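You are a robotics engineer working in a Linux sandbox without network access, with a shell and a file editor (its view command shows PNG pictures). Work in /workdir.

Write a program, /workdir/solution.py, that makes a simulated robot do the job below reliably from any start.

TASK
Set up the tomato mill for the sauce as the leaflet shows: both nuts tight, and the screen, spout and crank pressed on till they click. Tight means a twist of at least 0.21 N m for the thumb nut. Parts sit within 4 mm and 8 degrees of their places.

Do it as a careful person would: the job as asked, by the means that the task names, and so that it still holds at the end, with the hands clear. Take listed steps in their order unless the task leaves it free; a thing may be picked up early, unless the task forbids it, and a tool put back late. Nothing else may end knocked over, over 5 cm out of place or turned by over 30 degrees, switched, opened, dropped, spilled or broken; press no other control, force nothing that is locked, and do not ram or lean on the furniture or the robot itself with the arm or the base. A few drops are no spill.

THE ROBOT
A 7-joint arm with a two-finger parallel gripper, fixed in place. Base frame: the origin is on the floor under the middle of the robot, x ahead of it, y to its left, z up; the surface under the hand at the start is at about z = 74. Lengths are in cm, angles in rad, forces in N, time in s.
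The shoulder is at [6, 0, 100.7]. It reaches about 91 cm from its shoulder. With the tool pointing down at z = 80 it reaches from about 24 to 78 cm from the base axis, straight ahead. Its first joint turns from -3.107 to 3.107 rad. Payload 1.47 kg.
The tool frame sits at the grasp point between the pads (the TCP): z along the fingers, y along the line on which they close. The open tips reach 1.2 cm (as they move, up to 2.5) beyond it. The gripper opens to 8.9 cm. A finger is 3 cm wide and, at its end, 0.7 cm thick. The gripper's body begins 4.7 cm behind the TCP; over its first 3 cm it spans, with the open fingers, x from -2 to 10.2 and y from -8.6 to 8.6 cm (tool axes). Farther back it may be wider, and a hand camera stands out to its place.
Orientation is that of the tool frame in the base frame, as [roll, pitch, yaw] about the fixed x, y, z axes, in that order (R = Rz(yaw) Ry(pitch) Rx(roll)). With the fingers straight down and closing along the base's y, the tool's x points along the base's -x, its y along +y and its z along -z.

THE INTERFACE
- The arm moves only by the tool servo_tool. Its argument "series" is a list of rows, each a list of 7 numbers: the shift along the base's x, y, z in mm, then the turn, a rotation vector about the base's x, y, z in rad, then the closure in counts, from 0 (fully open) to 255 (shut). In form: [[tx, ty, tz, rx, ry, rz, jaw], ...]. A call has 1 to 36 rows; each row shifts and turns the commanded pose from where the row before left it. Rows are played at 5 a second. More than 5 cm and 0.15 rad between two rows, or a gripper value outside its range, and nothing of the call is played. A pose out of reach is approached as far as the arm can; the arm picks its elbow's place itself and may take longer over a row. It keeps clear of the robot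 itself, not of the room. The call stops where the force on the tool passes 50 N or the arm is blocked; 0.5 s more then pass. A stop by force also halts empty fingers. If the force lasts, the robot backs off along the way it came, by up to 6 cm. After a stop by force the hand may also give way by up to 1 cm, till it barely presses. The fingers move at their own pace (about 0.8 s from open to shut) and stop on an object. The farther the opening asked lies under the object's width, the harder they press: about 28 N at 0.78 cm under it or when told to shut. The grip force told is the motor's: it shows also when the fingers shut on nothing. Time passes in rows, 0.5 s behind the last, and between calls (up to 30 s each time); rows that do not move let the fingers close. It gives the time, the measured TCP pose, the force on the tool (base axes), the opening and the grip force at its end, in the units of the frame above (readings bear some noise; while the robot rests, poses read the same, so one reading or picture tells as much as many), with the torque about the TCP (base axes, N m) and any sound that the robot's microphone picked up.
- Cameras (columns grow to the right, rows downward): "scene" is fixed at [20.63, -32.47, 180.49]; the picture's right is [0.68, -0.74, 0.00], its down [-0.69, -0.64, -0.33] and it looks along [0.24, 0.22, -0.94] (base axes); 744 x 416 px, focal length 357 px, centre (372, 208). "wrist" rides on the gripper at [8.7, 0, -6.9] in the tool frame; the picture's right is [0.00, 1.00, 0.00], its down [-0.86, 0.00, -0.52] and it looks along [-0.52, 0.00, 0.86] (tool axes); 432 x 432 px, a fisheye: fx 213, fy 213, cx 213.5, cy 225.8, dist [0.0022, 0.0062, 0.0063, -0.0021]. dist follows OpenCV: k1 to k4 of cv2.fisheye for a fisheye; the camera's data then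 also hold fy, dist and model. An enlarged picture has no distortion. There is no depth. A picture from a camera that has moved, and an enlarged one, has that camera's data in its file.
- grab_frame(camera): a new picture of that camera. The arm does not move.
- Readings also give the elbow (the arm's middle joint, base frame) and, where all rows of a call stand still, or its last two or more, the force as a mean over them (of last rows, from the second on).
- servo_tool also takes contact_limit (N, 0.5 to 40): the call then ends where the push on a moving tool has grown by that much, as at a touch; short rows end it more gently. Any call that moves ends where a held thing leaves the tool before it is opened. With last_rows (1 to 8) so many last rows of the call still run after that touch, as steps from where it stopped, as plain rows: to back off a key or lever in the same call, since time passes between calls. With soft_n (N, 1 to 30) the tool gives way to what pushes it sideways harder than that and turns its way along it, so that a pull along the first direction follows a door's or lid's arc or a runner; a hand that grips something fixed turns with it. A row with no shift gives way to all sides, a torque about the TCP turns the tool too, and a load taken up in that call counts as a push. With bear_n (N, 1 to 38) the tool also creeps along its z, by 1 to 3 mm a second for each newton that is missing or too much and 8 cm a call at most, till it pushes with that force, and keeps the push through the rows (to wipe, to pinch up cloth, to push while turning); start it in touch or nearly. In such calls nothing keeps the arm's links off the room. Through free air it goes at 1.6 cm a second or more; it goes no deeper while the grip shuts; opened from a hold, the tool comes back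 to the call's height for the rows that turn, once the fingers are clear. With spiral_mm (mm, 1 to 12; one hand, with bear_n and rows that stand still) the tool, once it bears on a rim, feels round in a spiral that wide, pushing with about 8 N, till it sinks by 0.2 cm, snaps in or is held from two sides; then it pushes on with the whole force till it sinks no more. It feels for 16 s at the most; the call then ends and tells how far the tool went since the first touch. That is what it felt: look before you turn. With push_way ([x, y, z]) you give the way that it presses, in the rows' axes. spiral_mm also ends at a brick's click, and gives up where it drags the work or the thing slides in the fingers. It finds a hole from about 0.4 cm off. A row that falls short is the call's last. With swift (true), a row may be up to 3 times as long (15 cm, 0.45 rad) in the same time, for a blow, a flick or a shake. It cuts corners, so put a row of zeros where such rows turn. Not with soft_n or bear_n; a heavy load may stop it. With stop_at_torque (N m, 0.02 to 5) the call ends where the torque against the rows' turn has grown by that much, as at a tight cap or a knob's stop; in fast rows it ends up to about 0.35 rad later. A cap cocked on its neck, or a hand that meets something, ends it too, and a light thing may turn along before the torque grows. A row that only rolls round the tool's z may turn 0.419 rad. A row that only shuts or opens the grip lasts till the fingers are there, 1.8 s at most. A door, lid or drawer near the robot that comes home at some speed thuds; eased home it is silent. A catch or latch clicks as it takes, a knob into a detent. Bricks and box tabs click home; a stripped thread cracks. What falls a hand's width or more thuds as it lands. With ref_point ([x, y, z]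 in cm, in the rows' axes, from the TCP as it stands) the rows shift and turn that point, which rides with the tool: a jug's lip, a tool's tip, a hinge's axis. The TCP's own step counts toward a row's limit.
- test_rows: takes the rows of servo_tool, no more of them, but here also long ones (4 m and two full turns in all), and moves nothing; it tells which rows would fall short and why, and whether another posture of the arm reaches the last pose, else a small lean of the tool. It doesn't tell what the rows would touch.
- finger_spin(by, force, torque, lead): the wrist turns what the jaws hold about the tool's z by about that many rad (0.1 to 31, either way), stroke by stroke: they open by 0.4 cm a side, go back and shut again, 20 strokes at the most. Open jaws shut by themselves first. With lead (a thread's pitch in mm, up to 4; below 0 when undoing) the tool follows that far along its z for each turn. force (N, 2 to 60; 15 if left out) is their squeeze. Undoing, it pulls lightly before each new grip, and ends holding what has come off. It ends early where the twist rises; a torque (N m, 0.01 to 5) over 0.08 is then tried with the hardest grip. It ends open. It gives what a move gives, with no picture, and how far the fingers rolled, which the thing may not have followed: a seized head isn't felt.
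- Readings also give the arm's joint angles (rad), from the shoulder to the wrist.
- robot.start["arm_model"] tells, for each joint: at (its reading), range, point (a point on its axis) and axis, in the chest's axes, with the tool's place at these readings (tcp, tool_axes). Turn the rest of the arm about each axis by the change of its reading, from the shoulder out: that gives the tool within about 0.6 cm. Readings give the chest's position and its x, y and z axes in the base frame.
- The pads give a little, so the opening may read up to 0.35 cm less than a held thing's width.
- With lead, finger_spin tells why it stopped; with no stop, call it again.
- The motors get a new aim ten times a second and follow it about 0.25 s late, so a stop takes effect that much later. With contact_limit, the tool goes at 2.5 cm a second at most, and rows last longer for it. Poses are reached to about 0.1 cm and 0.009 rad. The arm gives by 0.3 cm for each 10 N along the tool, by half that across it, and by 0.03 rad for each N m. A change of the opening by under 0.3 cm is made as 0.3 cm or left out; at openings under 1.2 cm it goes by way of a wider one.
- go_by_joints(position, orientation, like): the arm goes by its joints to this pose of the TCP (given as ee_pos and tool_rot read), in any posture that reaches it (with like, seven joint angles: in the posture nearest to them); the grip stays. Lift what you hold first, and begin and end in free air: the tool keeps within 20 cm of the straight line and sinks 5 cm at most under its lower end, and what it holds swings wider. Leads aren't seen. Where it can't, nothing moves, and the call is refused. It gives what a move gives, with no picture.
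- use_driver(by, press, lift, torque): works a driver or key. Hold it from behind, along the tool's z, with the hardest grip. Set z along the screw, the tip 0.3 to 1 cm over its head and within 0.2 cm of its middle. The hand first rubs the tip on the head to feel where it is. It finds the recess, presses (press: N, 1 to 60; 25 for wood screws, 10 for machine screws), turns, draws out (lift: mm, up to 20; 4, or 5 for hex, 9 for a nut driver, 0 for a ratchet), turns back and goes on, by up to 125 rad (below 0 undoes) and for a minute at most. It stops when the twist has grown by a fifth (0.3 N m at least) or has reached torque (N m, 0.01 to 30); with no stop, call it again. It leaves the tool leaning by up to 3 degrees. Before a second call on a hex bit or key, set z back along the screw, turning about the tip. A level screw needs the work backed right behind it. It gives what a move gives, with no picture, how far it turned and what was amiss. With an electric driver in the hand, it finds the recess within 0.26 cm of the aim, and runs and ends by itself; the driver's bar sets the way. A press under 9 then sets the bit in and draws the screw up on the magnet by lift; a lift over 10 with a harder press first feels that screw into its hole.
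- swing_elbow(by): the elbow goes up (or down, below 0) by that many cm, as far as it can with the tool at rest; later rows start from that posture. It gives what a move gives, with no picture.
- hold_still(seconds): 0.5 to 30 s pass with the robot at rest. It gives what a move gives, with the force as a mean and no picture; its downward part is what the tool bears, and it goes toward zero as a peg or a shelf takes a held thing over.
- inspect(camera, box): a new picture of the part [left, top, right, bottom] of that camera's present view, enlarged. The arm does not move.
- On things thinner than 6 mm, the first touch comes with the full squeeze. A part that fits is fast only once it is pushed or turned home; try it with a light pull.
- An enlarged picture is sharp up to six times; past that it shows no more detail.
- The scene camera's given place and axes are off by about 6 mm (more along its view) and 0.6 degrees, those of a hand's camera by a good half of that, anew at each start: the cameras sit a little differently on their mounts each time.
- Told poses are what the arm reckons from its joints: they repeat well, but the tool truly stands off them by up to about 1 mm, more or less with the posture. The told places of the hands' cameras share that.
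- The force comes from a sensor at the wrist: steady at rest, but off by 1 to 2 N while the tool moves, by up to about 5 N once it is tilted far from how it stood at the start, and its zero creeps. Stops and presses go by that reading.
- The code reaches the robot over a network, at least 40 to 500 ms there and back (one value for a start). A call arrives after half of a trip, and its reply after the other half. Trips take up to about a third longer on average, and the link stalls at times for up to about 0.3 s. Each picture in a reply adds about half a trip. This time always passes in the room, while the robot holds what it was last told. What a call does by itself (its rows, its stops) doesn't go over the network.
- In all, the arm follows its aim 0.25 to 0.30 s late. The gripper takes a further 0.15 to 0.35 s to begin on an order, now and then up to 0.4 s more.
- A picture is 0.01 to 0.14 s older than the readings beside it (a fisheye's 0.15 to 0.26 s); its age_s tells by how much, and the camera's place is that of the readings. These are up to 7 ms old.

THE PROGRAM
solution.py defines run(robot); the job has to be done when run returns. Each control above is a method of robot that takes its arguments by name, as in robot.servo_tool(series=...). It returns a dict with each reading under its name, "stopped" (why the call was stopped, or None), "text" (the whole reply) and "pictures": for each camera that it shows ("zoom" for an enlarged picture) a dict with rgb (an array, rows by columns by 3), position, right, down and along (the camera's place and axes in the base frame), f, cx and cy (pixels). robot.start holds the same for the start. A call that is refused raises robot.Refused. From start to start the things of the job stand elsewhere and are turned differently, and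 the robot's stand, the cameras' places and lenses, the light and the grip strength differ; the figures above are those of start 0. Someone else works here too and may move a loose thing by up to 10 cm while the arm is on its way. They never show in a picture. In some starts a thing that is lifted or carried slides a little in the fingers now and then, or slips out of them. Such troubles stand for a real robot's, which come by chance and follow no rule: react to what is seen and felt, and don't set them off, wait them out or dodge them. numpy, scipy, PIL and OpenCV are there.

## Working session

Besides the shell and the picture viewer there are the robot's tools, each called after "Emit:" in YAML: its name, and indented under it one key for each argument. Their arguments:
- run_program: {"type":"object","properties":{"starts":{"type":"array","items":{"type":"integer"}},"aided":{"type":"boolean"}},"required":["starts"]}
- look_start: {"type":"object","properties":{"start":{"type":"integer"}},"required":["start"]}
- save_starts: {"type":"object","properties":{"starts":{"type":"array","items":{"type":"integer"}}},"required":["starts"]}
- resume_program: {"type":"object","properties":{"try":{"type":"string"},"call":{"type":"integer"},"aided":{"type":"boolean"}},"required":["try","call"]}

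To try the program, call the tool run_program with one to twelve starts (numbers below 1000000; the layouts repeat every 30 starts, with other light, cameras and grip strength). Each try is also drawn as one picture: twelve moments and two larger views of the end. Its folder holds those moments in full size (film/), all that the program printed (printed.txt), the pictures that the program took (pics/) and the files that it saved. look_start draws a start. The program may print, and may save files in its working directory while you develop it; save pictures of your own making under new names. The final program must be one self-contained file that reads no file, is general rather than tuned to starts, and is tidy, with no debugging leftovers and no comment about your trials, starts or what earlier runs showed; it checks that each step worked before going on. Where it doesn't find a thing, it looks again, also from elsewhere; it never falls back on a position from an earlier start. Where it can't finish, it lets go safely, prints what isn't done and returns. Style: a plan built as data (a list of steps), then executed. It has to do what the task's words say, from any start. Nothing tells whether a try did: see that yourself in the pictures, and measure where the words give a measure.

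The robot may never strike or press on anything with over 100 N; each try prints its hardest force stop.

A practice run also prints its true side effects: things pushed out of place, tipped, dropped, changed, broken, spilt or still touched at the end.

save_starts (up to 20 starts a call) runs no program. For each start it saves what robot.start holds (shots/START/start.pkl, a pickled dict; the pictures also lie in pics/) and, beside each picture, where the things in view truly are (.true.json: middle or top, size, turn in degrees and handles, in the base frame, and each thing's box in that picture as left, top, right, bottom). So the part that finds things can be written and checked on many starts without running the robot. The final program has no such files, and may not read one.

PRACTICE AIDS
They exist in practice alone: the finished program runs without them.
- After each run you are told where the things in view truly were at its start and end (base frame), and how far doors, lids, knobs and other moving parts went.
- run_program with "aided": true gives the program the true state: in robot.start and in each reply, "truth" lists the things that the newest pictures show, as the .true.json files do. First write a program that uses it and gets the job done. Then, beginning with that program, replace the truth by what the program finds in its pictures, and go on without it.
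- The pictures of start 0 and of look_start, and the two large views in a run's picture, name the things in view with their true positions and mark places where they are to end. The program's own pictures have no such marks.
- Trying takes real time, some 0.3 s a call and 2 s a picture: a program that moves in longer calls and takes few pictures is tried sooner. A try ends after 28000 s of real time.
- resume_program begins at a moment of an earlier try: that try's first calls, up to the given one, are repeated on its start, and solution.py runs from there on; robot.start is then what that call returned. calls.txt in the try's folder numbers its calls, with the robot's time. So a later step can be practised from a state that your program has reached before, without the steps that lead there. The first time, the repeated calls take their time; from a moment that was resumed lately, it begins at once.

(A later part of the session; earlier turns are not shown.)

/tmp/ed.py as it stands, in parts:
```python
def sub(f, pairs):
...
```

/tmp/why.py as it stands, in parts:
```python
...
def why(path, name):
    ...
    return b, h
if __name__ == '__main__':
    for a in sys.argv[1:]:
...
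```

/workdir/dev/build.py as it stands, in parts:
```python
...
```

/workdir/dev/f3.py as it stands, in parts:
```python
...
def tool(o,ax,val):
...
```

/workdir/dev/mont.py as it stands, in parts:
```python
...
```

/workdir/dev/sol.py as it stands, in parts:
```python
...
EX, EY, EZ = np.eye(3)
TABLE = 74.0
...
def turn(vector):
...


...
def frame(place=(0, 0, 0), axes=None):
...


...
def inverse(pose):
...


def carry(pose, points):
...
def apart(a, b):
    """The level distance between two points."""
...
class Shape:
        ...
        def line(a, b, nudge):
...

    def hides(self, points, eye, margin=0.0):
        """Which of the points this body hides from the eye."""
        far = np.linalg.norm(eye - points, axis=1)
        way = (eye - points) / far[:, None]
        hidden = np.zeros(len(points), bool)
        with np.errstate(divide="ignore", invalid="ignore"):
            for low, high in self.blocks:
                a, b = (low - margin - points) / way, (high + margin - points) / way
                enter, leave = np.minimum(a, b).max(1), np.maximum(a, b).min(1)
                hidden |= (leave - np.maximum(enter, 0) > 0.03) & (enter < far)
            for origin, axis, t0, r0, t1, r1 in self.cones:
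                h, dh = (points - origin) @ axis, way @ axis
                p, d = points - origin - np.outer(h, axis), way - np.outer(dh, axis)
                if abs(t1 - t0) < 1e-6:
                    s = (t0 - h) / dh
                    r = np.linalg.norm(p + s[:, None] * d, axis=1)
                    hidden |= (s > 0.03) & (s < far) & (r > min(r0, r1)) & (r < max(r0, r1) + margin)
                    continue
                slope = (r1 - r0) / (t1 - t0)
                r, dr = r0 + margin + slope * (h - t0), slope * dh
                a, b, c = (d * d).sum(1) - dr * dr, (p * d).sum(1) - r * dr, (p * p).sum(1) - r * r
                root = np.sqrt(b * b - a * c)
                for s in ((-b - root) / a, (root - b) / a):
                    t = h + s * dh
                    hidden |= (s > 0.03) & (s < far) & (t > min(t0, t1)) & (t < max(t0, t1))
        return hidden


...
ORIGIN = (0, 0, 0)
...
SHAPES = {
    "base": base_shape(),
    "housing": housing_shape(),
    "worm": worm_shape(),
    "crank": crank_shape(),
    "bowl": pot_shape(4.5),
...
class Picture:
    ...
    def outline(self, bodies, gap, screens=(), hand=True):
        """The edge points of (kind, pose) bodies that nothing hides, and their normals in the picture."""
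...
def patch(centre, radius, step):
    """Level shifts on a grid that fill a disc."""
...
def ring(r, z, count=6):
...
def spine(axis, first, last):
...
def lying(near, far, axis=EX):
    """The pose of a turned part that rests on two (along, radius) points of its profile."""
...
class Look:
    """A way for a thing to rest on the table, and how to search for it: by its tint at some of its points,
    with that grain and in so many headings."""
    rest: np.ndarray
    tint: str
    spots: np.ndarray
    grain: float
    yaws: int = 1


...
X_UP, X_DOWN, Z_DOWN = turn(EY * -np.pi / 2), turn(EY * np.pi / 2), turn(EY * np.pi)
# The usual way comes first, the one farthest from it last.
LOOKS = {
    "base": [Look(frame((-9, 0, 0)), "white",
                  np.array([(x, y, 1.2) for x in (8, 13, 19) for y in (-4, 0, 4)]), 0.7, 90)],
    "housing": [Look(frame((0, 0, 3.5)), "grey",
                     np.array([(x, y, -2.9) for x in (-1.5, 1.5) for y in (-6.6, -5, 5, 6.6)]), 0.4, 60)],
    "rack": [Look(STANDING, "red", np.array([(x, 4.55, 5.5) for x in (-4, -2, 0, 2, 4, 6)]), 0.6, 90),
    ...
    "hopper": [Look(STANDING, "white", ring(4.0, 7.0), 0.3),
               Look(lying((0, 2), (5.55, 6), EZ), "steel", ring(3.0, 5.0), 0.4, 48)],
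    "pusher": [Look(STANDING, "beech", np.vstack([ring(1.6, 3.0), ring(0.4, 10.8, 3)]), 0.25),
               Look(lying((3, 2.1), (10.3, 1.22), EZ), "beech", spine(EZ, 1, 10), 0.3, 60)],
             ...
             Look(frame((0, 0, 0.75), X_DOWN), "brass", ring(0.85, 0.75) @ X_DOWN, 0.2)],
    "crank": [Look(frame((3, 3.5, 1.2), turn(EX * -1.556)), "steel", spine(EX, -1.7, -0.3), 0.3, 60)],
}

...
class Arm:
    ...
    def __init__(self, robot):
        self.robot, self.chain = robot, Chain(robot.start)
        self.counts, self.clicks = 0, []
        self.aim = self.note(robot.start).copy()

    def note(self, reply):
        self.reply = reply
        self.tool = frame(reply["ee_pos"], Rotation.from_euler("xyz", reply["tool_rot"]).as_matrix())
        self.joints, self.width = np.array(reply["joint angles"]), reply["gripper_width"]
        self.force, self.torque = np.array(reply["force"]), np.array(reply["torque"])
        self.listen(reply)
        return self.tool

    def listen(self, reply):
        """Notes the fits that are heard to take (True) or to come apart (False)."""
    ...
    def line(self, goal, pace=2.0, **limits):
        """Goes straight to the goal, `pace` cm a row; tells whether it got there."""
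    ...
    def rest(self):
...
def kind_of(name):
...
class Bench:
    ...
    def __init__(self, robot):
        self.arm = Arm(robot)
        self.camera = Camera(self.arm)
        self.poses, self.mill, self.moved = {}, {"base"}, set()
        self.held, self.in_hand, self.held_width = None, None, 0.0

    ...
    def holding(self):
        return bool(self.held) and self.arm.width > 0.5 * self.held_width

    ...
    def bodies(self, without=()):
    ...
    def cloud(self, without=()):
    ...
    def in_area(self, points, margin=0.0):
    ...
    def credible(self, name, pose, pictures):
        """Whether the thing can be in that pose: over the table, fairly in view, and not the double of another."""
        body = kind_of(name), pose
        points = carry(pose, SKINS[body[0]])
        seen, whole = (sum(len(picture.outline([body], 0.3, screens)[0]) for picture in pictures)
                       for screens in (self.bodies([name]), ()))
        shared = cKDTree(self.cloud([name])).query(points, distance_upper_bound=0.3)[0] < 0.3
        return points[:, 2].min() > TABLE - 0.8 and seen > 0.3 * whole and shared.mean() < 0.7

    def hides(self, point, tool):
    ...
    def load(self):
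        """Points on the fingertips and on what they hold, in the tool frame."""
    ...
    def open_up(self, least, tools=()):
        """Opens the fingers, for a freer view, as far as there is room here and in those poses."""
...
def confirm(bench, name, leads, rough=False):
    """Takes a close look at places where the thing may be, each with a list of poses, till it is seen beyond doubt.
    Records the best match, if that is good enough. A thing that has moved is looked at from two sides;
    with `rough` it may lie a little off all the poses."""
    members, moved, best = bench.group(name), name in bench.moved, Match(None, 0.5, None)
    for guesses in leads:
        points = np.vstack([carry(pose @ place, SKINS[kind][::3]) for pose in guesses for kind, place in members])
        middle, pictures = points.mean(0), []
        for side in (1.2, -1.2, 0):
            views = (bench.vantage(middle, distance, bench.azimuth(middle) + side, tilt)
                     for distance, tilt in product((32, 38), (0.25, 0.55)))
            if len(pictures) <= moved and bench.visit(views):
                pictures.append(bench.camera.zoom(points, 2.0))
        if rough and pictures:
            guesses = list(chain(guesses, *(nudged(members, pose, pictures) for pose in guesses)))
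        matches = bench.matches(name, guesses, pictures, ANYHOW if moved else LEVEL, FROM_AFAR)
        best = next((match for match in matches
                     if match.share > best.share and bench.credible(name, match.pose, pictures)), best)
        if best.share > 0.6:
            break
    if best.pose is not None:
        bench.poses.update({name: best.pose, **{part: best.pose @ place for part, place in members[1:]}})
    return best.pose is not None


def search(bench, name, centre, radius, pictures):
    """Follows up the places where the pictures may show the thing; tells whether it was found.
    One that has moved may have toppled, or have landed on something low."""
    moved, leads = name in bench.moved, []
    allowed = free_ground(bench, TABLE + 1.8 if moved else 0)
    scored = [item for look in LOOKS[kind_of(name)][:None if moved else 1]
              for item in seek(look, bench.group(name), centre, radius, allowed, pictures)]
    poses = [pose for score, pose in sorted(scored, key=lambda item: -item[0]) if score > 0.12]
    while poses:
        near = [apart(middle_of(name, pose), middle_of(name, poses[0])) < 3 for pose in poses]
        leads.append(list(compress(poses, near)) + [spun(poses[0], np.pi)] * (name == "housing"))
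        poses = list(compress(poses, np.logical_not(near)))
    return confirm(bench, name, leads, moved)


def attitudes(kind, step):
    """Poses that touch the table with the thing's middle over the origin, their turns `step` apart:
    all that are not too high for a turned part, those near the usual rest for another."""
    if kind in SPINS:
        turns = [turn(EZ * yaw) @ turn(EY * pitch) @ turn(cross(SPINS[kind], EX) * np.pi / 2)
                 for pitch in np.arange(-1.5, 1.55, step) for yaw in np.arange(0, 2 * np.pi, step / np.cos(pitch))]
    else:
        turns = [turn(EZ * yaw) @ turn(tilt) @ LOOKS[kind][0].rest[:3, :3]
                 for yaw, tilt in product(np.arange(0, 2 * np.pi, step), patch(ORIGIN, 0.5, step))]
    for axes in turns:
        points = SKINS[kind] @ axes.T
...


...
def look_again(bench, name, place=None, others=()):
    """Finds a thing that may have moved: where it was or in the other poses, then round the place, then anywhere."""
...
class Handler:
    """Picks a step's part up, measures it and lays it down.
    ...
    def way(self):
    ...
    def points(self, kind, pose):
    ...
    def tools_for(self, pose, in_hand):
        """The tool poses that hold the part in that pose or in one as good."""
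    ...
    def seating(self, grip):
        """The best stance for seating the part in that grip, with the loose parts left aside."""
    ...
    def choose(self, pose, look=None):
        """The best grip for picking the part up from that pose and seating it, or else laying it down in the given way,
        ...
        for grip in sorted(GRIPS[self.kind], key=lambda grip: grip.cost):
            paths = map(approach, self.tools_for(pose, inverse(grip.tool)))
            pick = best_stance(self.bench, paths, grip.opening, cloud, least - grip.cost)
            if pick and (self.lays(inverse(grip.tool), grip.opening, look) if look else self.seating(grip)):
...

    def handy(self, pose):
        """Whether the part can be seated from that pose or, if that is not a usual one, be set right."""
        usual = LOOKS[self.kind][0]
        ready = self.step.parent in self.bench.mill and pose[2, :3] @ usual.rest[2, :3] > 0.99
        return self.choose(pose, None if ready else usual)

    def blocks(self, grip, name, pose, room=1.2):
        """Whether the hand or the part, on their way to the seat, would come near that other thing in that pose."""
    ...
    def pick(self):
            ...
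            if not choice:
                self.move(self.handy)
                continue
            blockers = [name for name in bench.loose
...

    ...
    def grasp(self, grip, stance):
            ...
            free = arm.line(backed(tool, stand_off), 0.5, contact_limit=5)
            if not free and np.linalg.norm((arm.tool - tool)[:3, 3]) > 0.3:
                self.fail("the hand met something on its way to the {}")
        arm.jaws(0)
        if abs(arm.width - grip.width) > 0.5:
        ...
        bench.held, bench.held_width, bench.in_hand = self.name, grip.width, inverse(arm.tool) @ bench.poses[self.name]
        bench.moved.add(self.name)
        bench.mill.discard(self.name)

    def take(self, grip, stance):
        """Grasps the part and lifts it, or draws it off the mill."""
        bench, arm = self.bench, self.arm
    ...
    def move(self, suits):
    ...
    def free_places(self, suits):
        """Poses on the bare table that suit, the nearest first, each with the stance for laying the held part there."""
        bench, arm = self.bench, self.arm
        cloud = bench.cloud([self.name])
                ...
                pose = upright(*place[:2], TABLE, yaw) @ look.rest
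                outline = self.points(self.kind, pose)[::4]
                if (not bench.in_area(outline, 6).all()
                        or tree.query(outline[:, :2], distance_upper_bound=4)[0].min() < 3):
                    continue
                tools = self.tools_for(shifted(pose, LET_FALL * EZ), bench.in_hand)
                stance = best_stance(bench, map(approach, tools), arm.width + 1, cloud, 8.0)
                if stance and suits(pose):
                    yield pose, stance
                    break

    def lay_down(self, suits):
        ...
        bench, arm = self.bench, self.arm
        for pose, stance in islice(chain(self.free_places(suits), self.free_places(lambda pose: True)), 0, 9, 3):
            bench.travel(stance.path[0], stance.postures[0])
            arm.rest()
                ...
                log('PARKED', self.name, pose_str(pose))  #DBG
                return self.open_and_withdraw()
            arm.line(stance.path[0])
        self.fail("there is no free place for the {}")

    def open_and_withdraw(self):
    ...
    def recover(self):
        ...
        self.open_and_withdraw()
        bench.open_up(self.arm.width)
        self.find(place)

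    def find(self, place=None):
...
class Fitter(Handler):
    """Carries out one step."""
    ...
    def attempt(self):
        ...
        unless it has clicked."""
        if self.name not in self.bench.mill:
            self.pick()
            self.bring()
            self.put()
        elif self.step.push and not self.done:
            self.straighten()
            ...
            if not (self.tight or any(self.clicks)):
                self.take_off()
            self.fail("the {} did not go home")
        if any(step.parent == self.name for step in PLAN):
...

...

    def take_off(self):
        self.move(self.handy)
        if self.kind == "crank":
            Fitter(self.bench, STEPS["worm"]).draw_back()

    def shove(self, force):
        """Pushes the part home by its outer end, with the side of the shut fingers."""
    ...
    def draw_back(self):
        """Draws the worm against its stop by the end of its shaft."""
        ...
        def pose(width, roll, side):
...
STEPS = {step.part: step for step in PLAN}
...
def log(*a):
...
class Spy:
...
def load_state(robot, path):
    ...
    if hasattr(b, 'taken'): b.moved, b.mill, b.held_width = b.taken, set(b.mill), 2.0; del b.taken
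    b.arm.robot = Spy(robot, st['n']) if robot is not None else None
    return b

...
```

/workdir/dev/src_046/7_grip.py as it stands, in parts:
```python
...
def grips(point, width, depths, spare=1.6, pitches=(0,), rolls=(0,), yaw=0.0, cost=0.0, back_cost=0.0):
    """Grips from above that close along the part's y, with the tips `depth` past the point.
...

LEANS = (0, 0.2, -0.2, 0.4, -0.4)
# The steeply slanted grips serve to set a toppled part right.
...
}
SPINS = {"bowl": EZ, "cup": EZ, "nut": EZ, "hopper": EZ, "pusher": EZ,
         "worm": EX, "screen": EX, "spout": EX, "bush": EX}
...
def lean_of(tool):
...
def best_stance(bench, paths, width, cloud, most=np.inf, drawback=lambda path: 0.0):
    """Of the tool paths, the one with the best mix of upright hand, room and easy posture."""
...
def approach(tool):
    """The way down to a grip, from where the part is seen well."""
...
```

```bash
cd /workdir/dev; cp -r src src_051; cat /tmp/ed.py; cat > /tmp/e1.py <<'E'
exec(open('/tmp/ed.py').read())
sub('4_arm', [
('self.counts, self.clicks = 0, []', 'self.counts, self.clicks, self.slipped = 0, [], False'),
('''        self.listen(reply)
        return self.tool
''', '''        self.slipped |= "left the tool" in (reply.get("stopped") or "")
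        self.listen(reply)
        return self.tool
'''),
])
sub('5_bench', [
('self.poses, self.mill, self.moved = {}, {"base"}, set()', 'self.poses, self.mill, self.moved, self.bumps = {}, {"base"}, set(), []'),
('return bool(self.held) and self.arm.width > 0.5 * self.held_width', 'return bool(self.held) and not self.arm.slipped and self.arm.width > 0.5 * self.held_width'),
('''        """Whether the thing can be in that pose: over the table, fairly in view, and not the double of another."""
''', '''        """Whether the thing can be in that pose: fairly in view, resting on something, sunk into nothing,
        and not the double of another."""
'''),
('''        shared = cKDTree(self.cloud([name])).query(points, distance_upper_bound=0.3)[0] < 0.3
        return points[:, 2].min() > TABLE - 0.8 and seen > 0.3 * whole and shared.mean() < 0.7
''', '''        gaps, height = cKDTree(self.cloud([name])).query(points)[0], points[:, 2].min() - TABLE
        sunk = any(SHAPES[kind].encloses(carry(inverse(other), points), 0.3).mean() > 0.1
                   for kind, other in self.bodies([name]))
        return (seen > 0.3 * whole and min(height, gaps.min()) < 0.8 and height > -0.8 and not sunk
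                and np.mean(gaps < 0.3) < 0.7)

    def shuns(self, tool):
        """Whether the hand has twice met something on its way to much this pose."""
        return sum(apart(tool[:3, 3], bump[:3, 3]) < 3 and tool[:3, 2] @ bump[:3, 2] > 0.94 for bump in self.bumps) > 1
'''),
])
sub('1_geom', [
('''    def hides(self, points, eye, margin=0.0):
''', '''    def encloses(self, points, depth):
        """Which of the points lie that deep inside one of the blocks."""
        ends = np.reshape(self.blocks, (-1, 2, 1, 3))
        return ((points > ends[:, 0] + depth) & (points < ends[:, 1] - depth)).all(2).any(0)

    def hides(self, points, eye, margin=0.0):
'''),
])
sub('6_survey', [
('product((32, 38), (0.25, 0.55)))', 'product((32, 38), (0.25, 0.8 if pictures else 0.55)))'),
('''all that are not too high for a turned part, those near the usual rest for another."""''', '''all that are not too high for a turned part, those near a plain rest for another."""'''),
('''        turns = [turn(EZ * yaw) @ turn(tilt) @ LOOKS[kind][0].rest[:3, :3]
                 for yaw, tilt in product(np.arange(0, 2 * np.pi, step), patch(ORIGIN, 0.5, step))]
''', '''        turns = [turn(EZ * yaw) @ turn(tilt) @ look.rest[:3, :3]
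                 for look, yaw, tilt in product(LOOKS[kind], np.arange(0, 2 * np.pi, step), patch(ORIGIN, 0.5, step))]
'''),
])
sub('3_see', [
('# The usual way comes first, the one farthest from it last.\n', '# The usual way comes first, the one farthest from it last. From its third, on the rim, the hopper tips into its second.\n'),
('''               Look(lying((0, 2), (5.55, 6), EZ), "steel", ring(3.0, 5.0), 0.4, 48)],
''', '''               Look(lying((0, 2), (5.55, 6), EZ), "steel", ring(3.0, 5.0), 0.4, 48),
               Look(lying((0, 5.2), (5.55, 6), EZ), "steel", ring(3.0, 5.0), 0.4, 48),
               Look(frame((0, 0, 7.4), Z_DOWN), "steel", ring(4.0, 3.3), 0.3)],
'''),
('''    "crank": [Look(frame((3, 3.5, 1.2), turn(EX * -1.556)), "steel", spine(EX, -1.7, -0.3), 0.3, 60)],
''', '''    "crank": [Look(frame((3, 3.5 * side, 1.2), turn(EX * -1.556 * side)), "steel", spine(EX, -1.7, -0.3), 0.3, 60)
              for side in (1, -1)],
'''),
])
s = open('/workdir/dev/src/7_grip.py').read()
a, b = s.index('LEANS = (0'), s.index('SPINS = {')
s = s[:a] + '''LEANS, ACROSS = (0, 0.2, -0.2, 0.4, -0.4), np.pi / 2
# The grips that are far from upright serve to take a toppled part to a free place and to set it right.
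GRIPS = {
    "bowl": grips((0, 4.21, 4.96), 0.58, (2.0,), 2.4, LEANS[:3]),
    "cup": [*grips((0, 0, 4.96), 5.6, (2.2,), 1.8, LEANS[:3]), *grips((0, 2.4, 4.96), 0.8, (2.0,), 1.6, cost=2),
            *grips((0, 0, 3.5), 5.6, (1.0,), 1.8, (0.65, 0.8, 0.95, ACROSS)),
            *grips((0, 0, 2.2), 5.6, (0.8,), 1.8, (2.2, 2.35, 2.5, np.pi))],
    "housing": grips(ORIGIN, 5.8, (0.9,), 1.8, LEANS[:3], (0, 0.15, -0.15)),
    "nut": [*grips((0, 0, 2), 2.6, (1.65, 1.1), 1.8, LEANS), *grips((0, 0, 1.3), 2.6, (0.1,), 1.8, (0.8, 0.9)),
            *grips((0, 0, 1.3), 2.6, (0.35,), 1.4, (1.25, ACROSS, 1.9, np.pi)),
            *grips((0, 0, 0.3), 2.6, (0.62,), 1.8, (2.25, 2.35)), *grips((0, 0, 0.3), 2.6, (0.9,), 1.4, (2.75,))],
    "worm": [grip for x, pitches in ((3.9, LEANS[:3]), (4.4, (-0.2, -0.3, -0.4)), (5.0, (-0.3, -0.4)))
             for grip in grips((x, 0, 0), 4.66, (0.9, 0.6), 1.4, pitches, back_cost=2)],
    "screen": grips((1.6, 0, 0), 6.8, (1.0, 0.7), 1.6, LEANS[:3], back_cost=2),
    "spout": [*(grip for x in (2.1, 2.6) for grip in grips((x, 0, 0), 3.6, (0.7, 0.45, 0.2), 1.4, LEANS, back_cost=2)),
              *grips((2.1, 0, 0), 3.6, (0.6,), 1.4, (0.8, -0.8, ACROSS, -ACROSS))],
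    "bush": [*grips((-0.8, 0, 0), 2.2, (0.42,), 1.4, yaw=np.pi, back_cost=2),
             *grips((-0.45, 0, -1.2), 2.2, (0.0,), 1.4, (-0.8,)), *grips((-0.72, 0, -0.26), 2.2, (0.0,), 1.4, (-0.5,)),
             *grips(ORIGIN, 2.2, (0.4,), 1.4, (-ACROSS,)), *grips(ORIGIN, 1.5, (0.6, 0), 1.4, yaw=ACROSS, cost=8)],
    "crank": [*(grip for lean, down, depths in ((1.05, 3.5, (0.7, 0.1)), (0.92, 3.8, (0.7, 0)), (0.79, 4.15, (0.7, -0.1)),
                                                (1.56, 3.8, (0.5,)), (1.8, 3.8, (0.3,)))
                for grip in grips((-1.58, 0, -down), 0.44, depths, 1.2, (-lean, lean), yaw=ACROSS, cost=-3 * lean)),
              *grips((-1, 0, 0), 2.0, (0.5,), 1.2, (-ACROSS, ACROSS), yaw=ACROSS),
              *grips((-4.2, 0, -7), 2.2, (0.4,), 1.4, rolls=(-1.2, 1.2, -ACROSS, ACROSS), cost=4)],
    "hopper": [*grips((0, 5.72, 7.4), 0.56, (1.6,), 1.8, (*LEANS[:3], 0.45, -0.45, 0.8, -0.8)),
               *grips(ORIGIN, 4.0, (0.6,), 1.6, (2.2, 2.3, 2.4)), *grips(ORIGIN, 4.0, (1.4,), 1.6, (np.pi,))],
    "pusher": [*grips((0, 0, 10.8), 2.38, (2.8,), 2.0, LEANS[:3]),
               *grips((0, 0, 8.5), 2.38, (0.3,), 2.0, (0.85, 1.0)), *grips((0, 0, 6), 2.38, (0.5,), 1.6, (ACROSS,))],
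}
''' + s[b:]
open('/workdir/dev/src/7_grip.py', 'w').write(s)
sub('8_work', [
('''            paths = map(approach, self.tools_for(pose, inverse(grip.tool)))
            pick = best_stance(self.bench, paths,''', '''            paths = (approach(tool) for tool in self.tools_for(pose, inverse(grip.tool)) if not self.bench.shuns(tool))
            pick = best_stance(self.bench, paths,'''),
('''        """Whether the part can be seated from that pose or, if that is not a usual one, be set right."""
        usual = LOOKS[self.kind][0]
        ready = self.step.parent in self.bench.mill and pose[2, :3] @ usual.rest[2, :3] > 0.99
        return self.choose(pose, None if ready else usual)
''', '''        """Whether the part can be seated from that pose, or be laid down in a more usual way."""
        looks = LOOKS[self.kind]
        rank = np.argmax([pose[2, :3] @ look.rest[2, :3] for look in looks])
        aims = [None] * (self.step.parent in self.bench.mill) + looks[:rank]
        return any(self.choose(pose, look) for look in aims or looks[:1])
'''),
('''            if not free and np.linalg.norm((arm.tool - tool)[:3, 3]) > 0.3:
''', '''            if not free and np.linalg.norm((arm.tool - tool)[:3, 3]) > 0.3:
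                bench.bumps.append(tool)
'''),
('''        bench.moved.add(self.name)
        bench.mill.discard(self.name)

    def take''', '''        bench.moved.add(self.name)
        bench.mill.discard(self.name)
        arm.slipped = False

    def take'''),
('''        if self.name not in self.bench.mill:
            self.pick()
''', '''        if self.name not in self.bench.mill:
            if self.kind == "crank" and self.name in self.bench.moved:
                Fitter(self.bench, STEPS["worm"]).draw_back()
            self.pick()
'''),
('                self.take_off()\n', '                self.move(self.handy)\n'),
('''    def take_off(self):
        self.move(self.handy)
        if self.kind == "crank":
            Fitter(self.bench, STEPS["worm"]).draw_back()

''', ''),
])
sub('9_dbg', [("    b.arm.robot = Spy(robot", "    vars(b).setdefault('bumps', []); vars(b.arm).setdefault('slipped', False)\n    b.arm.robot = Spy(robot")])
E
python3 /tmp/e1.py && python3 build.py && cat > /tmp/w3.py <<'E'
exec(open('/tmp/why.py').read().split("if __name__")[0])
import glob
for r, s, n in [('1003',559,'crank'),('1011',542,'crank'),('1009',231,'far nut'),('1000',378,'far nut'),('1004',453,'bush'),('1002',692,'hopper'),('1008',740,'hopper'),('1005',131,'cup')]:
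    b = load_state(None, f'/workdir/runs/051_start{r}/state_t{s}.pkl'); h = Handler(b, STEPS[n]); t=time.time()
    f = lambda c: c and (GRIPS[h.kind].index(c[0]), round(c[1].cost,1), round(lean_of(c[1].path[-1]),2))
    print(r, n, b.poses[n][:3,3], [f(h.choose(b.poses[n], l)) for l in [None]+LOOKS[h.kind]], round(time.time()-t,1))
for p in sorted(glob.glob('/workdir/runs/044*/state_9.pkl')):
    b = load_state(None, p); h = Handler(b, STEPS['crank'])
    print(p[14:26], ''.join('-' if not h.seating(g) else str(min(9,int(h.seating(g).cost))) for g in GRIPS['crank'][:24]))
E
python3 /tmp/w3.py
```

```text
def sub(f, pairs):
    p=f'/workdir/dev/src/{f}.py'; s=open(p).read()
    for a,b in pairs:
        assert s.count(a)==1,(f,a,s.count(a))
        s=s.replace(a,b)
    open(p,'w').write(s)
1003 crank [44.67 37.97 75.09] [None, (32, np.float64(0.9), np.float64(0.08)), None] 0.5
1011 crank [45.41 35.82 77.51] [None, (32, np.float64(0.9), np.float64(0.25)), None] 0.6
1009 far nut [23.64 41.27 75.17] [None, None, (27, np.float64(1.3), np.float64(0.2)), None] 8.5
1000 far nut [ 67.26 -17.31  75.99] [None, None, None, (36, np.float64(1.9), np.float64(0.39))] 16.1
1004 bush [30.71 48.61 75.15] [None, (10, np.float64(2.1), np.float64(0.5)), None] 12.9
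1002 hopper [66.27 22.51 81.87] [None, None, None, (19, np.float64(2.8), np.float64(0.68)), (19, np.float64(2.8), np.float64(0.68))] 10.4
1008 hopper [47.37  0.89 81.29] [None, None, None, (19, np.float64(3.0), np.float64(0.73)), (19, np.float64(3.0), np.float64(0.73))] 13.0
1005 cup [30.7  32.63 76.55] [(8, np.float64(4.3), np.float64(0.87)), (8, np.float64(4.3), np.float64(0.87)), (8, np.float64(4.3), np.float64(0.87)), (16, np.float64(2.3), np.float64(0.7))] 6.7
044_start33/ 4---4---34--3---33--23--
044_start34/ 44--44--33--33--33--33--
044_start36/ 4---4---34--34--33--23--
044_start39/ 54--54--43--43--43333223
044_start42/ 45--45--33--33--33--23--
044_start44/ 45--45--33--33--33--23--
044_start47/ 44--44--33--33--33--32--
044_start48/ 54--54--43--43--33--33--
044_start56/ 4---4---34--3---33--23--
044_start82/ 54--54--43--43--43333223
044_start85/ 44--44--33--33--33--32--
```

```bash
cd /workdir/dev; cat > /tmp/e2.py <<'E'
exec(open('/tmp/ed.py').read())
sub('3_see', [
('# The usual way comes first, the one farthest from it last. From its third, on the rim, the hopper tips into its second.\n', '# The usual way comes first, the one farthest from it last.\n'),
('''    with that grain and in so many headings."""
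    rest: np.ndarray
    tint: str
    spots: np.ndarray
    grain: float
''', '''    with that grain and in so many headings. From a way that has no tint it tips over into the one before."""
    rest: np.ndarray
    tint: str = None
    spots: np.ndarray = None
    grain: float = 0.0
'''),
('Look(lying((0, 5.2), (5.55, 6), EZ), "steel", ring(3.0, 5.0), 0.4, 48),', 'Look(lying((0, 5.2), (5.55, 6), EZ), yaws=12),'),
('''    "crank": [Look(frame((3, 3.5 * side, 1.2), turn(EX * -1.556 * side)), "steel", spine(EX, -1.7, -0.3), 0.3, 60)
              for side in (1, -1)],
''', '''    "crank": [Look(frame((3, 3.5, 1.2), turn(EX * -1.556)), "steel", spine(EX, -1.7, -0.3), 0.3, 60),
              Look(frame((3, 0, 7.9), turn(EX * -0.24)), yaws=12),
              Look(frame((3, -3.5, 1.2), turn(EX * 1.556)), "steel", spine(EX, -1.7, -0.3), 0.3, 60)],
'''),
])
sub('6_survey', [
("for look in LOOKS[kind_of(name)][:None if moved else 1]\n", "for look in LOOKS[kind_of(name)][:None if moved else 1] if look.tint\n"),
('''        turns = [turn(EZ * yaw) @ turn(tilt) @ look.rest[:3, :3]
                 for look, yaw, tilt in product(LOOKS[kind], np.arange(0, 2 * np.pi, step), patch(ORIGIN, 0.5, step))]
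''', '''        turns = [turn(EZ * yaw) @ turn(tilt) @ look.rest[:3, :3] for look in LOOKS[kind] if look.tint
                 for yaw, tilt in product(np.arange(0, 2 * np.pi, step), patch(ORIGIN, 0.5, step))]
'''),
])
sub('8_work', [
('''        """Poses on the bare table that suit, the nearest first, each with the stance for laying the held part there."""
''', '''        """Ways and poses on the bare table that suit the held part, the nearest first, each with the stance for it."""
'''),
('''                outline = self.points(self.kind, pose)[::4]
                if (not bench.in_area(outline, 6).all()
                        or tree.query(outline[:, :2], distance_upper_bound=4)[0].min() < 3):
''', '''                outline, berth = self.points(self.kind, pose)[::4], 3 if look.tint else 8
                if (not bench.in_area(outline, berth + 3).all()
                        or tree.query(outline[:, :2], distance_upper_bound=berth)[0].min() < berth):
'''),
('''                if stance and suits(pose):
                    yield pose, stance
''', '''                if stance and (not look.tint or suits(pose)):
                    yield look, pose, stance
'''),
('''        for pose, stance in islice(chain(self.free_places(suits), self.free_places(lambda pose: True)), 0, 9, 3):
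''', '''        for look, pose, stance in islice(chain(self.free_places(suits), self.free_places(lambda pose: True)), 0, 9, 3):
'''),
('''                return self.open_and_withdraw()
            arm.line(stance.path[0])
''', '''                self.open_and_withdraw()
                return None if look.tint else self.find()
            arm.line(stance.path[0])
'''),
('''        bench.open_up(self.arm.width)
        self.find(place)
''', '''        self.find(place)
'''),
('''        bench.mill.discard(self.name)
        look_again(''', '''        bench.mill.discard(self.name)
        bench.open_up(self.arm.width)
        look_again('''),
])
E
python3 /tmp/e2.py && python3 build.py && grep -n "self.find\|\.find(" src/*.py; for a in "1002 t692 11 FIRST=10" ; do set -- $a; ./mk 051_start$1 $2 $3 "$4"; done
```

```text
src/8_work.py:267:                return None if look.tint else self.find()
src/8_work.py:295:        self.find(place)
== state t692 at call 692
```

```bash
cd /workdir/dev; cat > mkk <<'E'
#!/bin/bash
# mkk "RUN:STATE:FIRST:LAST ..." [patch files]  -> one resume program for several moments
cd /workdir/dev; c=$1; shift
{ echo "CASES='''$c'''.split()"; cat "$@" /dev/null x5.py; cat <<'P'
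_resume = run
def run(robot):
    global STATE, FIRST, LAST
    def path(c): return '/workdir/runs/%s/state_%s.pkl' % tuple(c.split(':')[:2])
    c = min(CASES, key=lambda c: np.linalg.norm(pickle.load(open(path(c), 'rb'))['arm']['joints'] - robot.start['joint angles']))
    STATE, (FIRST, LAST) = path(c), map(int, c.split(':')[2:]); log('CASE', c); _resume(robot)
P
} > /tmp/xx.py; python3 build.py /tmp/xx.py
for k in $c; do IFS=: read r s f l <<< $k; echo $r $(grep "== state $s at" ../runs/$r/log.txt); done
E
chmod +x mkk; ./mkk "051_start1002:t646:10:12 051_start1008:t693:10:11 051_start1003:t537:9:10 051_start1011:t520:9:10 051_start1009:t209:3:4 051_start1000:t226:3:4 051_start1004:t425:8:9 051_start1005:t101:1:2 051_start1001:t303:4:5"
```

```text
051_start1002 == state t646 at call 646
051_start1008 == state t693 at call 693
051_start1003 == state t537 at call 537
051_start1011 == state t520 at call 520
051_start1009 == state t209 at call 209
051_start1000 == state t226 at call 226
051_start1004 == state t425 at call 425
051_start1005 == state t101 at call 101
051_start1001 == state t303 at call 303
```

Emit:
resume_program:
  try: "051_start1009"
  call: 209
  aided: true

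```text
start 1009: the program ran to its end; ended at 709 s after 126 calls; force stops 0; side effects: none; picture: runs/052_start1009/film.png
truly, at the start (base frame, cm): mill housing middle [20.9, 64.7, 78.3], turned -55.0 degrees; mill worm middle [70.7, 37.4, 79.0], turned 23.0 degrees; spacer bush middle [5.4, 51.7, 77.0], turned -38.0 degrees; hopper middle [64.4, 14.6, 77.7], turned -19.0 degrees; tomato pusher middle [29.3, 28.9, 79.4], turned 80.0 degrees; pulp bowl middle [49.3, 24.1, 76.5], turned -9.0 degrees; skin cup middle [38.1, 33.0, 76.5], turned 4.0 degrees; thumb nut middle [22.8, 41.9, 75.0], turned -140.0 degrees; thumb nut middle [16.9, 40.9, 75.0], turned -43.0 degrees; cone screen middle [62.3, 32.4, 79.1], turned 124.0 degrees; skin spout middle [72.7, 26.4, 79.0], turned 139.0 degrees; mill crank middle [-2.3, 55.5, 77.1], turned 64.0 degrees
truly, at the end (base frame, cm): mill housing middle [33.0, 51.4, 87.4], turned -120.0 degrees; mill worm middle [70.7, 37.4, 79.0], turned 23.0 degrees; spacer bush middle [5.4, 51.7, 77.0], turned -38.0 degrees; hopper middle [64.4, 14.6, 77.7], turned -19.0 degrees; tomato pusher middle [29.3, 28.9, 79.4], turned 80.0 degrees; pulp bowl middle [41.6, 46.6, 77.9], turned -7.0 degrees; skin cup middle [50.0, 41.8, 77.9], turned -41.0 degrees; thumb nut middle [36.9, 55.9, 84.7], turned -142.0 degrees; thumb nut middle [16.9, 40.9, 75.0], turned -43.0 degrees; cone screen middle [62.3, 32.4, 79.1], turned 124.0 degrees; skin spout middle [72.7, 26.4, 79.0], turned 139.0 degrees; mill crank middle [-2.3, 55.5, 77.1], turned 64.0 degrees; leaflet middle [56.3, 72.5, 87.3], turned -36.0 degrees; crank rest middle [-0.2, 54.4, 75.2], turned -26.0 degrees; drying rack middle [68.9, 33.2, 76.3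], turned -30.0 degrees
far nut: resumed
```

Emit:
resume_program:
  try: "051_start1002"
  call: 646
  aided: true

```text
start 1002: the program ran to its end; ended at 1459 s after 95 calls; force stops 0; side effects: none; picture: runs/053_start1002/film.png
truly, at the start (base frame, cm): mill housing middle [22.7, 63.6, 78.3], turned -60.0 degrees; mill worm middle [76.6, 35.2, 79.0], turned 25.0 degrees; spacer bush middle [16.2, 48.5, 77.0], turned -16.0 degrees; hopper middle [69.0, 9.7, 77.7], turned -30.0 degrees; tomato pusher middle [39.8, 29.1, 79.4], turned 97.0 degrees; pulp bowl middle [53.6, 17.5, 76.5], turned -25.0 degrees; skin cup middle [30.1, 27.2, 76.5], turned 20.0 degrees; thumb nut middle [25.5, 43.5, 75.0], turned -80.0 degrees; thumb nut middle [42.0, 22.4, 75.0], turned -155.0 degrees; cone screen middle [68.4, 29.9, 79.1], turned 126.0 degrees; skin spout middle [79.0, 24.4, 79.0], turned 141.0 degrees; mill crank middle [7.6, 49.0, 77.1], turned 87.0 degrees
truly, at the end (base frame, cm): mill housing middle [38.1, 46.5, 87.4], turned 79.0 degrees; mill worm middle [40.6, 45.0, 86.5], turned 58.0 degrees; spacer bush middle [33.0, 49.4, 86.5], turned 26.0 degrees; hopper middle [-2.7, 65.2, 77.6], turned -110.0 degrees; tomato pusher middle [39.5, 28.2, 79.4], turned 102.0 degrees; pulp bowl middle [46.6, 41.5, 77.9], turned 6.0 degrees; skin cup middle [54.9, 36.7, 77.9], turned 82.0 degrees; thumb nut middle [36.1, 40.8, 84.7], turned 80.0 degrees; thumb nut middle [41.9, 50.9, 84.7], turned -115.0 degrees; cone screen middle [46.9, 41.4, 86.6], turned 63.0 degrees; skin spout middle [53.0, 37.9, 86.6], turned -120.0 degrees; mill crank middle [28.7, 51.9, 83.1], turned -73.0 degrees; crank rest middle [10.0, 48.8, 75.2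], turned -3.0 degrees
hopper: resumed
hopper: the arm was stopped on its way: stopped in row 1: the arm was blocked (arm near the robot's body); the commanded pose is now the measured one
hopper: the arm was stopped on its way: stopped in row 1: the arm was blocked (arm near the robot's body); the commanded pose is now the measured one
hopper: the arm was stopped on its way: stopped in row 1: the arm was blocked (arm near the robot's body); the commanded pose is now the measured one
hopper: the arm was stopped on its way: stopped in row 1: the arm was blocked (arm near the robot's body); the commanded pose is now the measured one
hopper: the arm was stopped on its way: stopped in row 1: the arm was blocked (arm near the robot's body); the commanded pose is now the measured one
hopper: the arm was stopped on its way: stopped in row 1: the arm was blocked (arm near the robot's body); the commanded pose is now the measured one
the hopper could not be fitted
```

Emit:
resume_program:
  try: "051_start1003"
  call: 537
  aided: true

```text
start 1003: the program ran to its end; ended at 1441 s after 124 calls; force stops 0; side effects: none; picture: runs/054_start1003/film.png
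truly, at the start (base frame, cm): mill housing middle [57.9, 39.2, 78.3], turned -64.0 degrees; mill worm middle [77.7, -23.7, 79.0], turned -29.0 degrees; spacer bush middle [38.7, 29.2, 77.0], turned -87.0 degrees; hopper middle [55.7, -34.9, 77.7], turned -75.0 degrees; tomato pusher middle [45.2, 13.1, 79.4], turned -169.0 degrees; pulp bowl middle [49.7, -14.5, 76.5], turned -63.0 degrees; skin cup middle [44.1, 1.7, 76.5], turned -60.0 degrees; thumb nut middle [59.7, 23.1, 75.0], turned -100.0 degrees; thumb nut middle [46.6, 24.5, 75.0], turned -162.0 degrees; cone screen middle [68.6, -20.3, 79.1], turned 72.0 degrees; skin spout middle [70.4, -32.1, 79.0], turned 87.0 degrees; mill crank middle [36.5, 37.5, 77.1], turned 15.0 degrees; drying rack middle [73.4, -24.9, 76.3], turned -81.0 degrees
truly, at the end (base frame, cm): mill housing middle [59.8, 13.0, 87.4], turned 83.0 degrees; mill worm middle [60.6, 10.1, 86.5], turned 13.0 degrees; spacer bush middle [58.2, 18.7, 86.5], turned -52.0 degrees; hopper middle [55.7, -34.9, 77.7], turned -75.0 degrees; tomato pusher middle [49.9, 4.1, 79.4], turned 160.0 degrees; pulp bowl middle [62.3, 3.6, 77.9], turned -35.0 degrees; skin cup middle [64.8, -5.7, 77.9], turned -105.0 degrees; thumb nut middle [54.4, 10.4, 84.7], turned 157.0 degrees; thumb nut middle [65.6, 13.4, 84.7], turned 172.0 degrees; cone screen middle [62.5, 3.3, 86.6], turned 23.0 degrees; skin spout middle [64.4, -3.6, 86.6], turned 16.0 degrees; mill crank middle [56.8, 23.5, 83.1], turned -16.0 degrees; crank rest middle [37.0, 35.2, 75.2], turned -75.0 degrees; leaflet middle [90.7, 12.8, 87.3], turned -81.0 degrees
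crank: resumed
```

Emit:
resume_program:
  try: "051_start1005"
  call: 101
  aided: true

```text
start 1005: the program ran to its end; ended at 811 s after 280 calls; force stops 0; side effects: none; picture: runs/055_start1005/film.png
truly, at the start (base frame, cm): mill housing middle [11.8, 55.4, 78.3], turned -3.0 degrees; mill worm middle [71.1, 33.0, 79.0], turned 19.0 degrees; spacer bush middle [3.5, 44.9, 77.0], turned -62.0 degrees; hopper middle [62.9, 9.0, 77.7], turned -27.0 degrees; tomato pusher middle [22.3, 28.2, 79.4], turned 49.0 degrees; pulp bowl middle [44.6, 18.5, 76.5], turned -76.0 degrees; skin cup middle [32.7, 31.0, 76.5], turned 71.0 degrees; thumb nut middle [21.1, 36.6, 75.0], turned -147.0 degrees; thumb nut middle [14.9, 35.8, 75.0], turned 21.0 degrees; cone screen middle [62.4, 28.5, 79.1], turned 120.0 degrees; skin spout middle [72.3, 21.9, 79.0], turned 135.0 degrees; mill crank middle [-2.1, 51.5, 77.1], turned 40.0 degrees
truly, at the end (base frame, cm): mill housing middle [11.8, 55.4, 78.3], turned -3.0 degrees; mill worm middle [71.1, 33.0, 79.0], turned 19.0 degrees; hopper middle [62.9, 9.0, 77.7], turned -27.0 degrees; tomato pusher middle [22.3, 28.2, 79.4], turned 49.0 degrees; pulp bowl middle [41.6, 41.6, 77.9], turned -62.0 degrees; skin cup middle [50.0, 36.7, 77.9], turned -115.0 degrees; cone screen middle [62.4, 28.5, 79.1], turned 120.0 degrees; skin spout middle [72.3, 21.9, 79.0], turned 135.0 degrees; mill crank middle [-2.1, 51.5, 77.1], turned 40.0 degrees; drying rack middle [69.0, 28.9, 76.3], turned -34.0 degrees; leaflet middle [55.3, 69.2, 87.3], turned -30.0 degrees
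cup: resumed
cup: the hand met something on its way to the cup
cup: the hand met something on its way to the cup
cup: the cup has slipped out of the fingers
```

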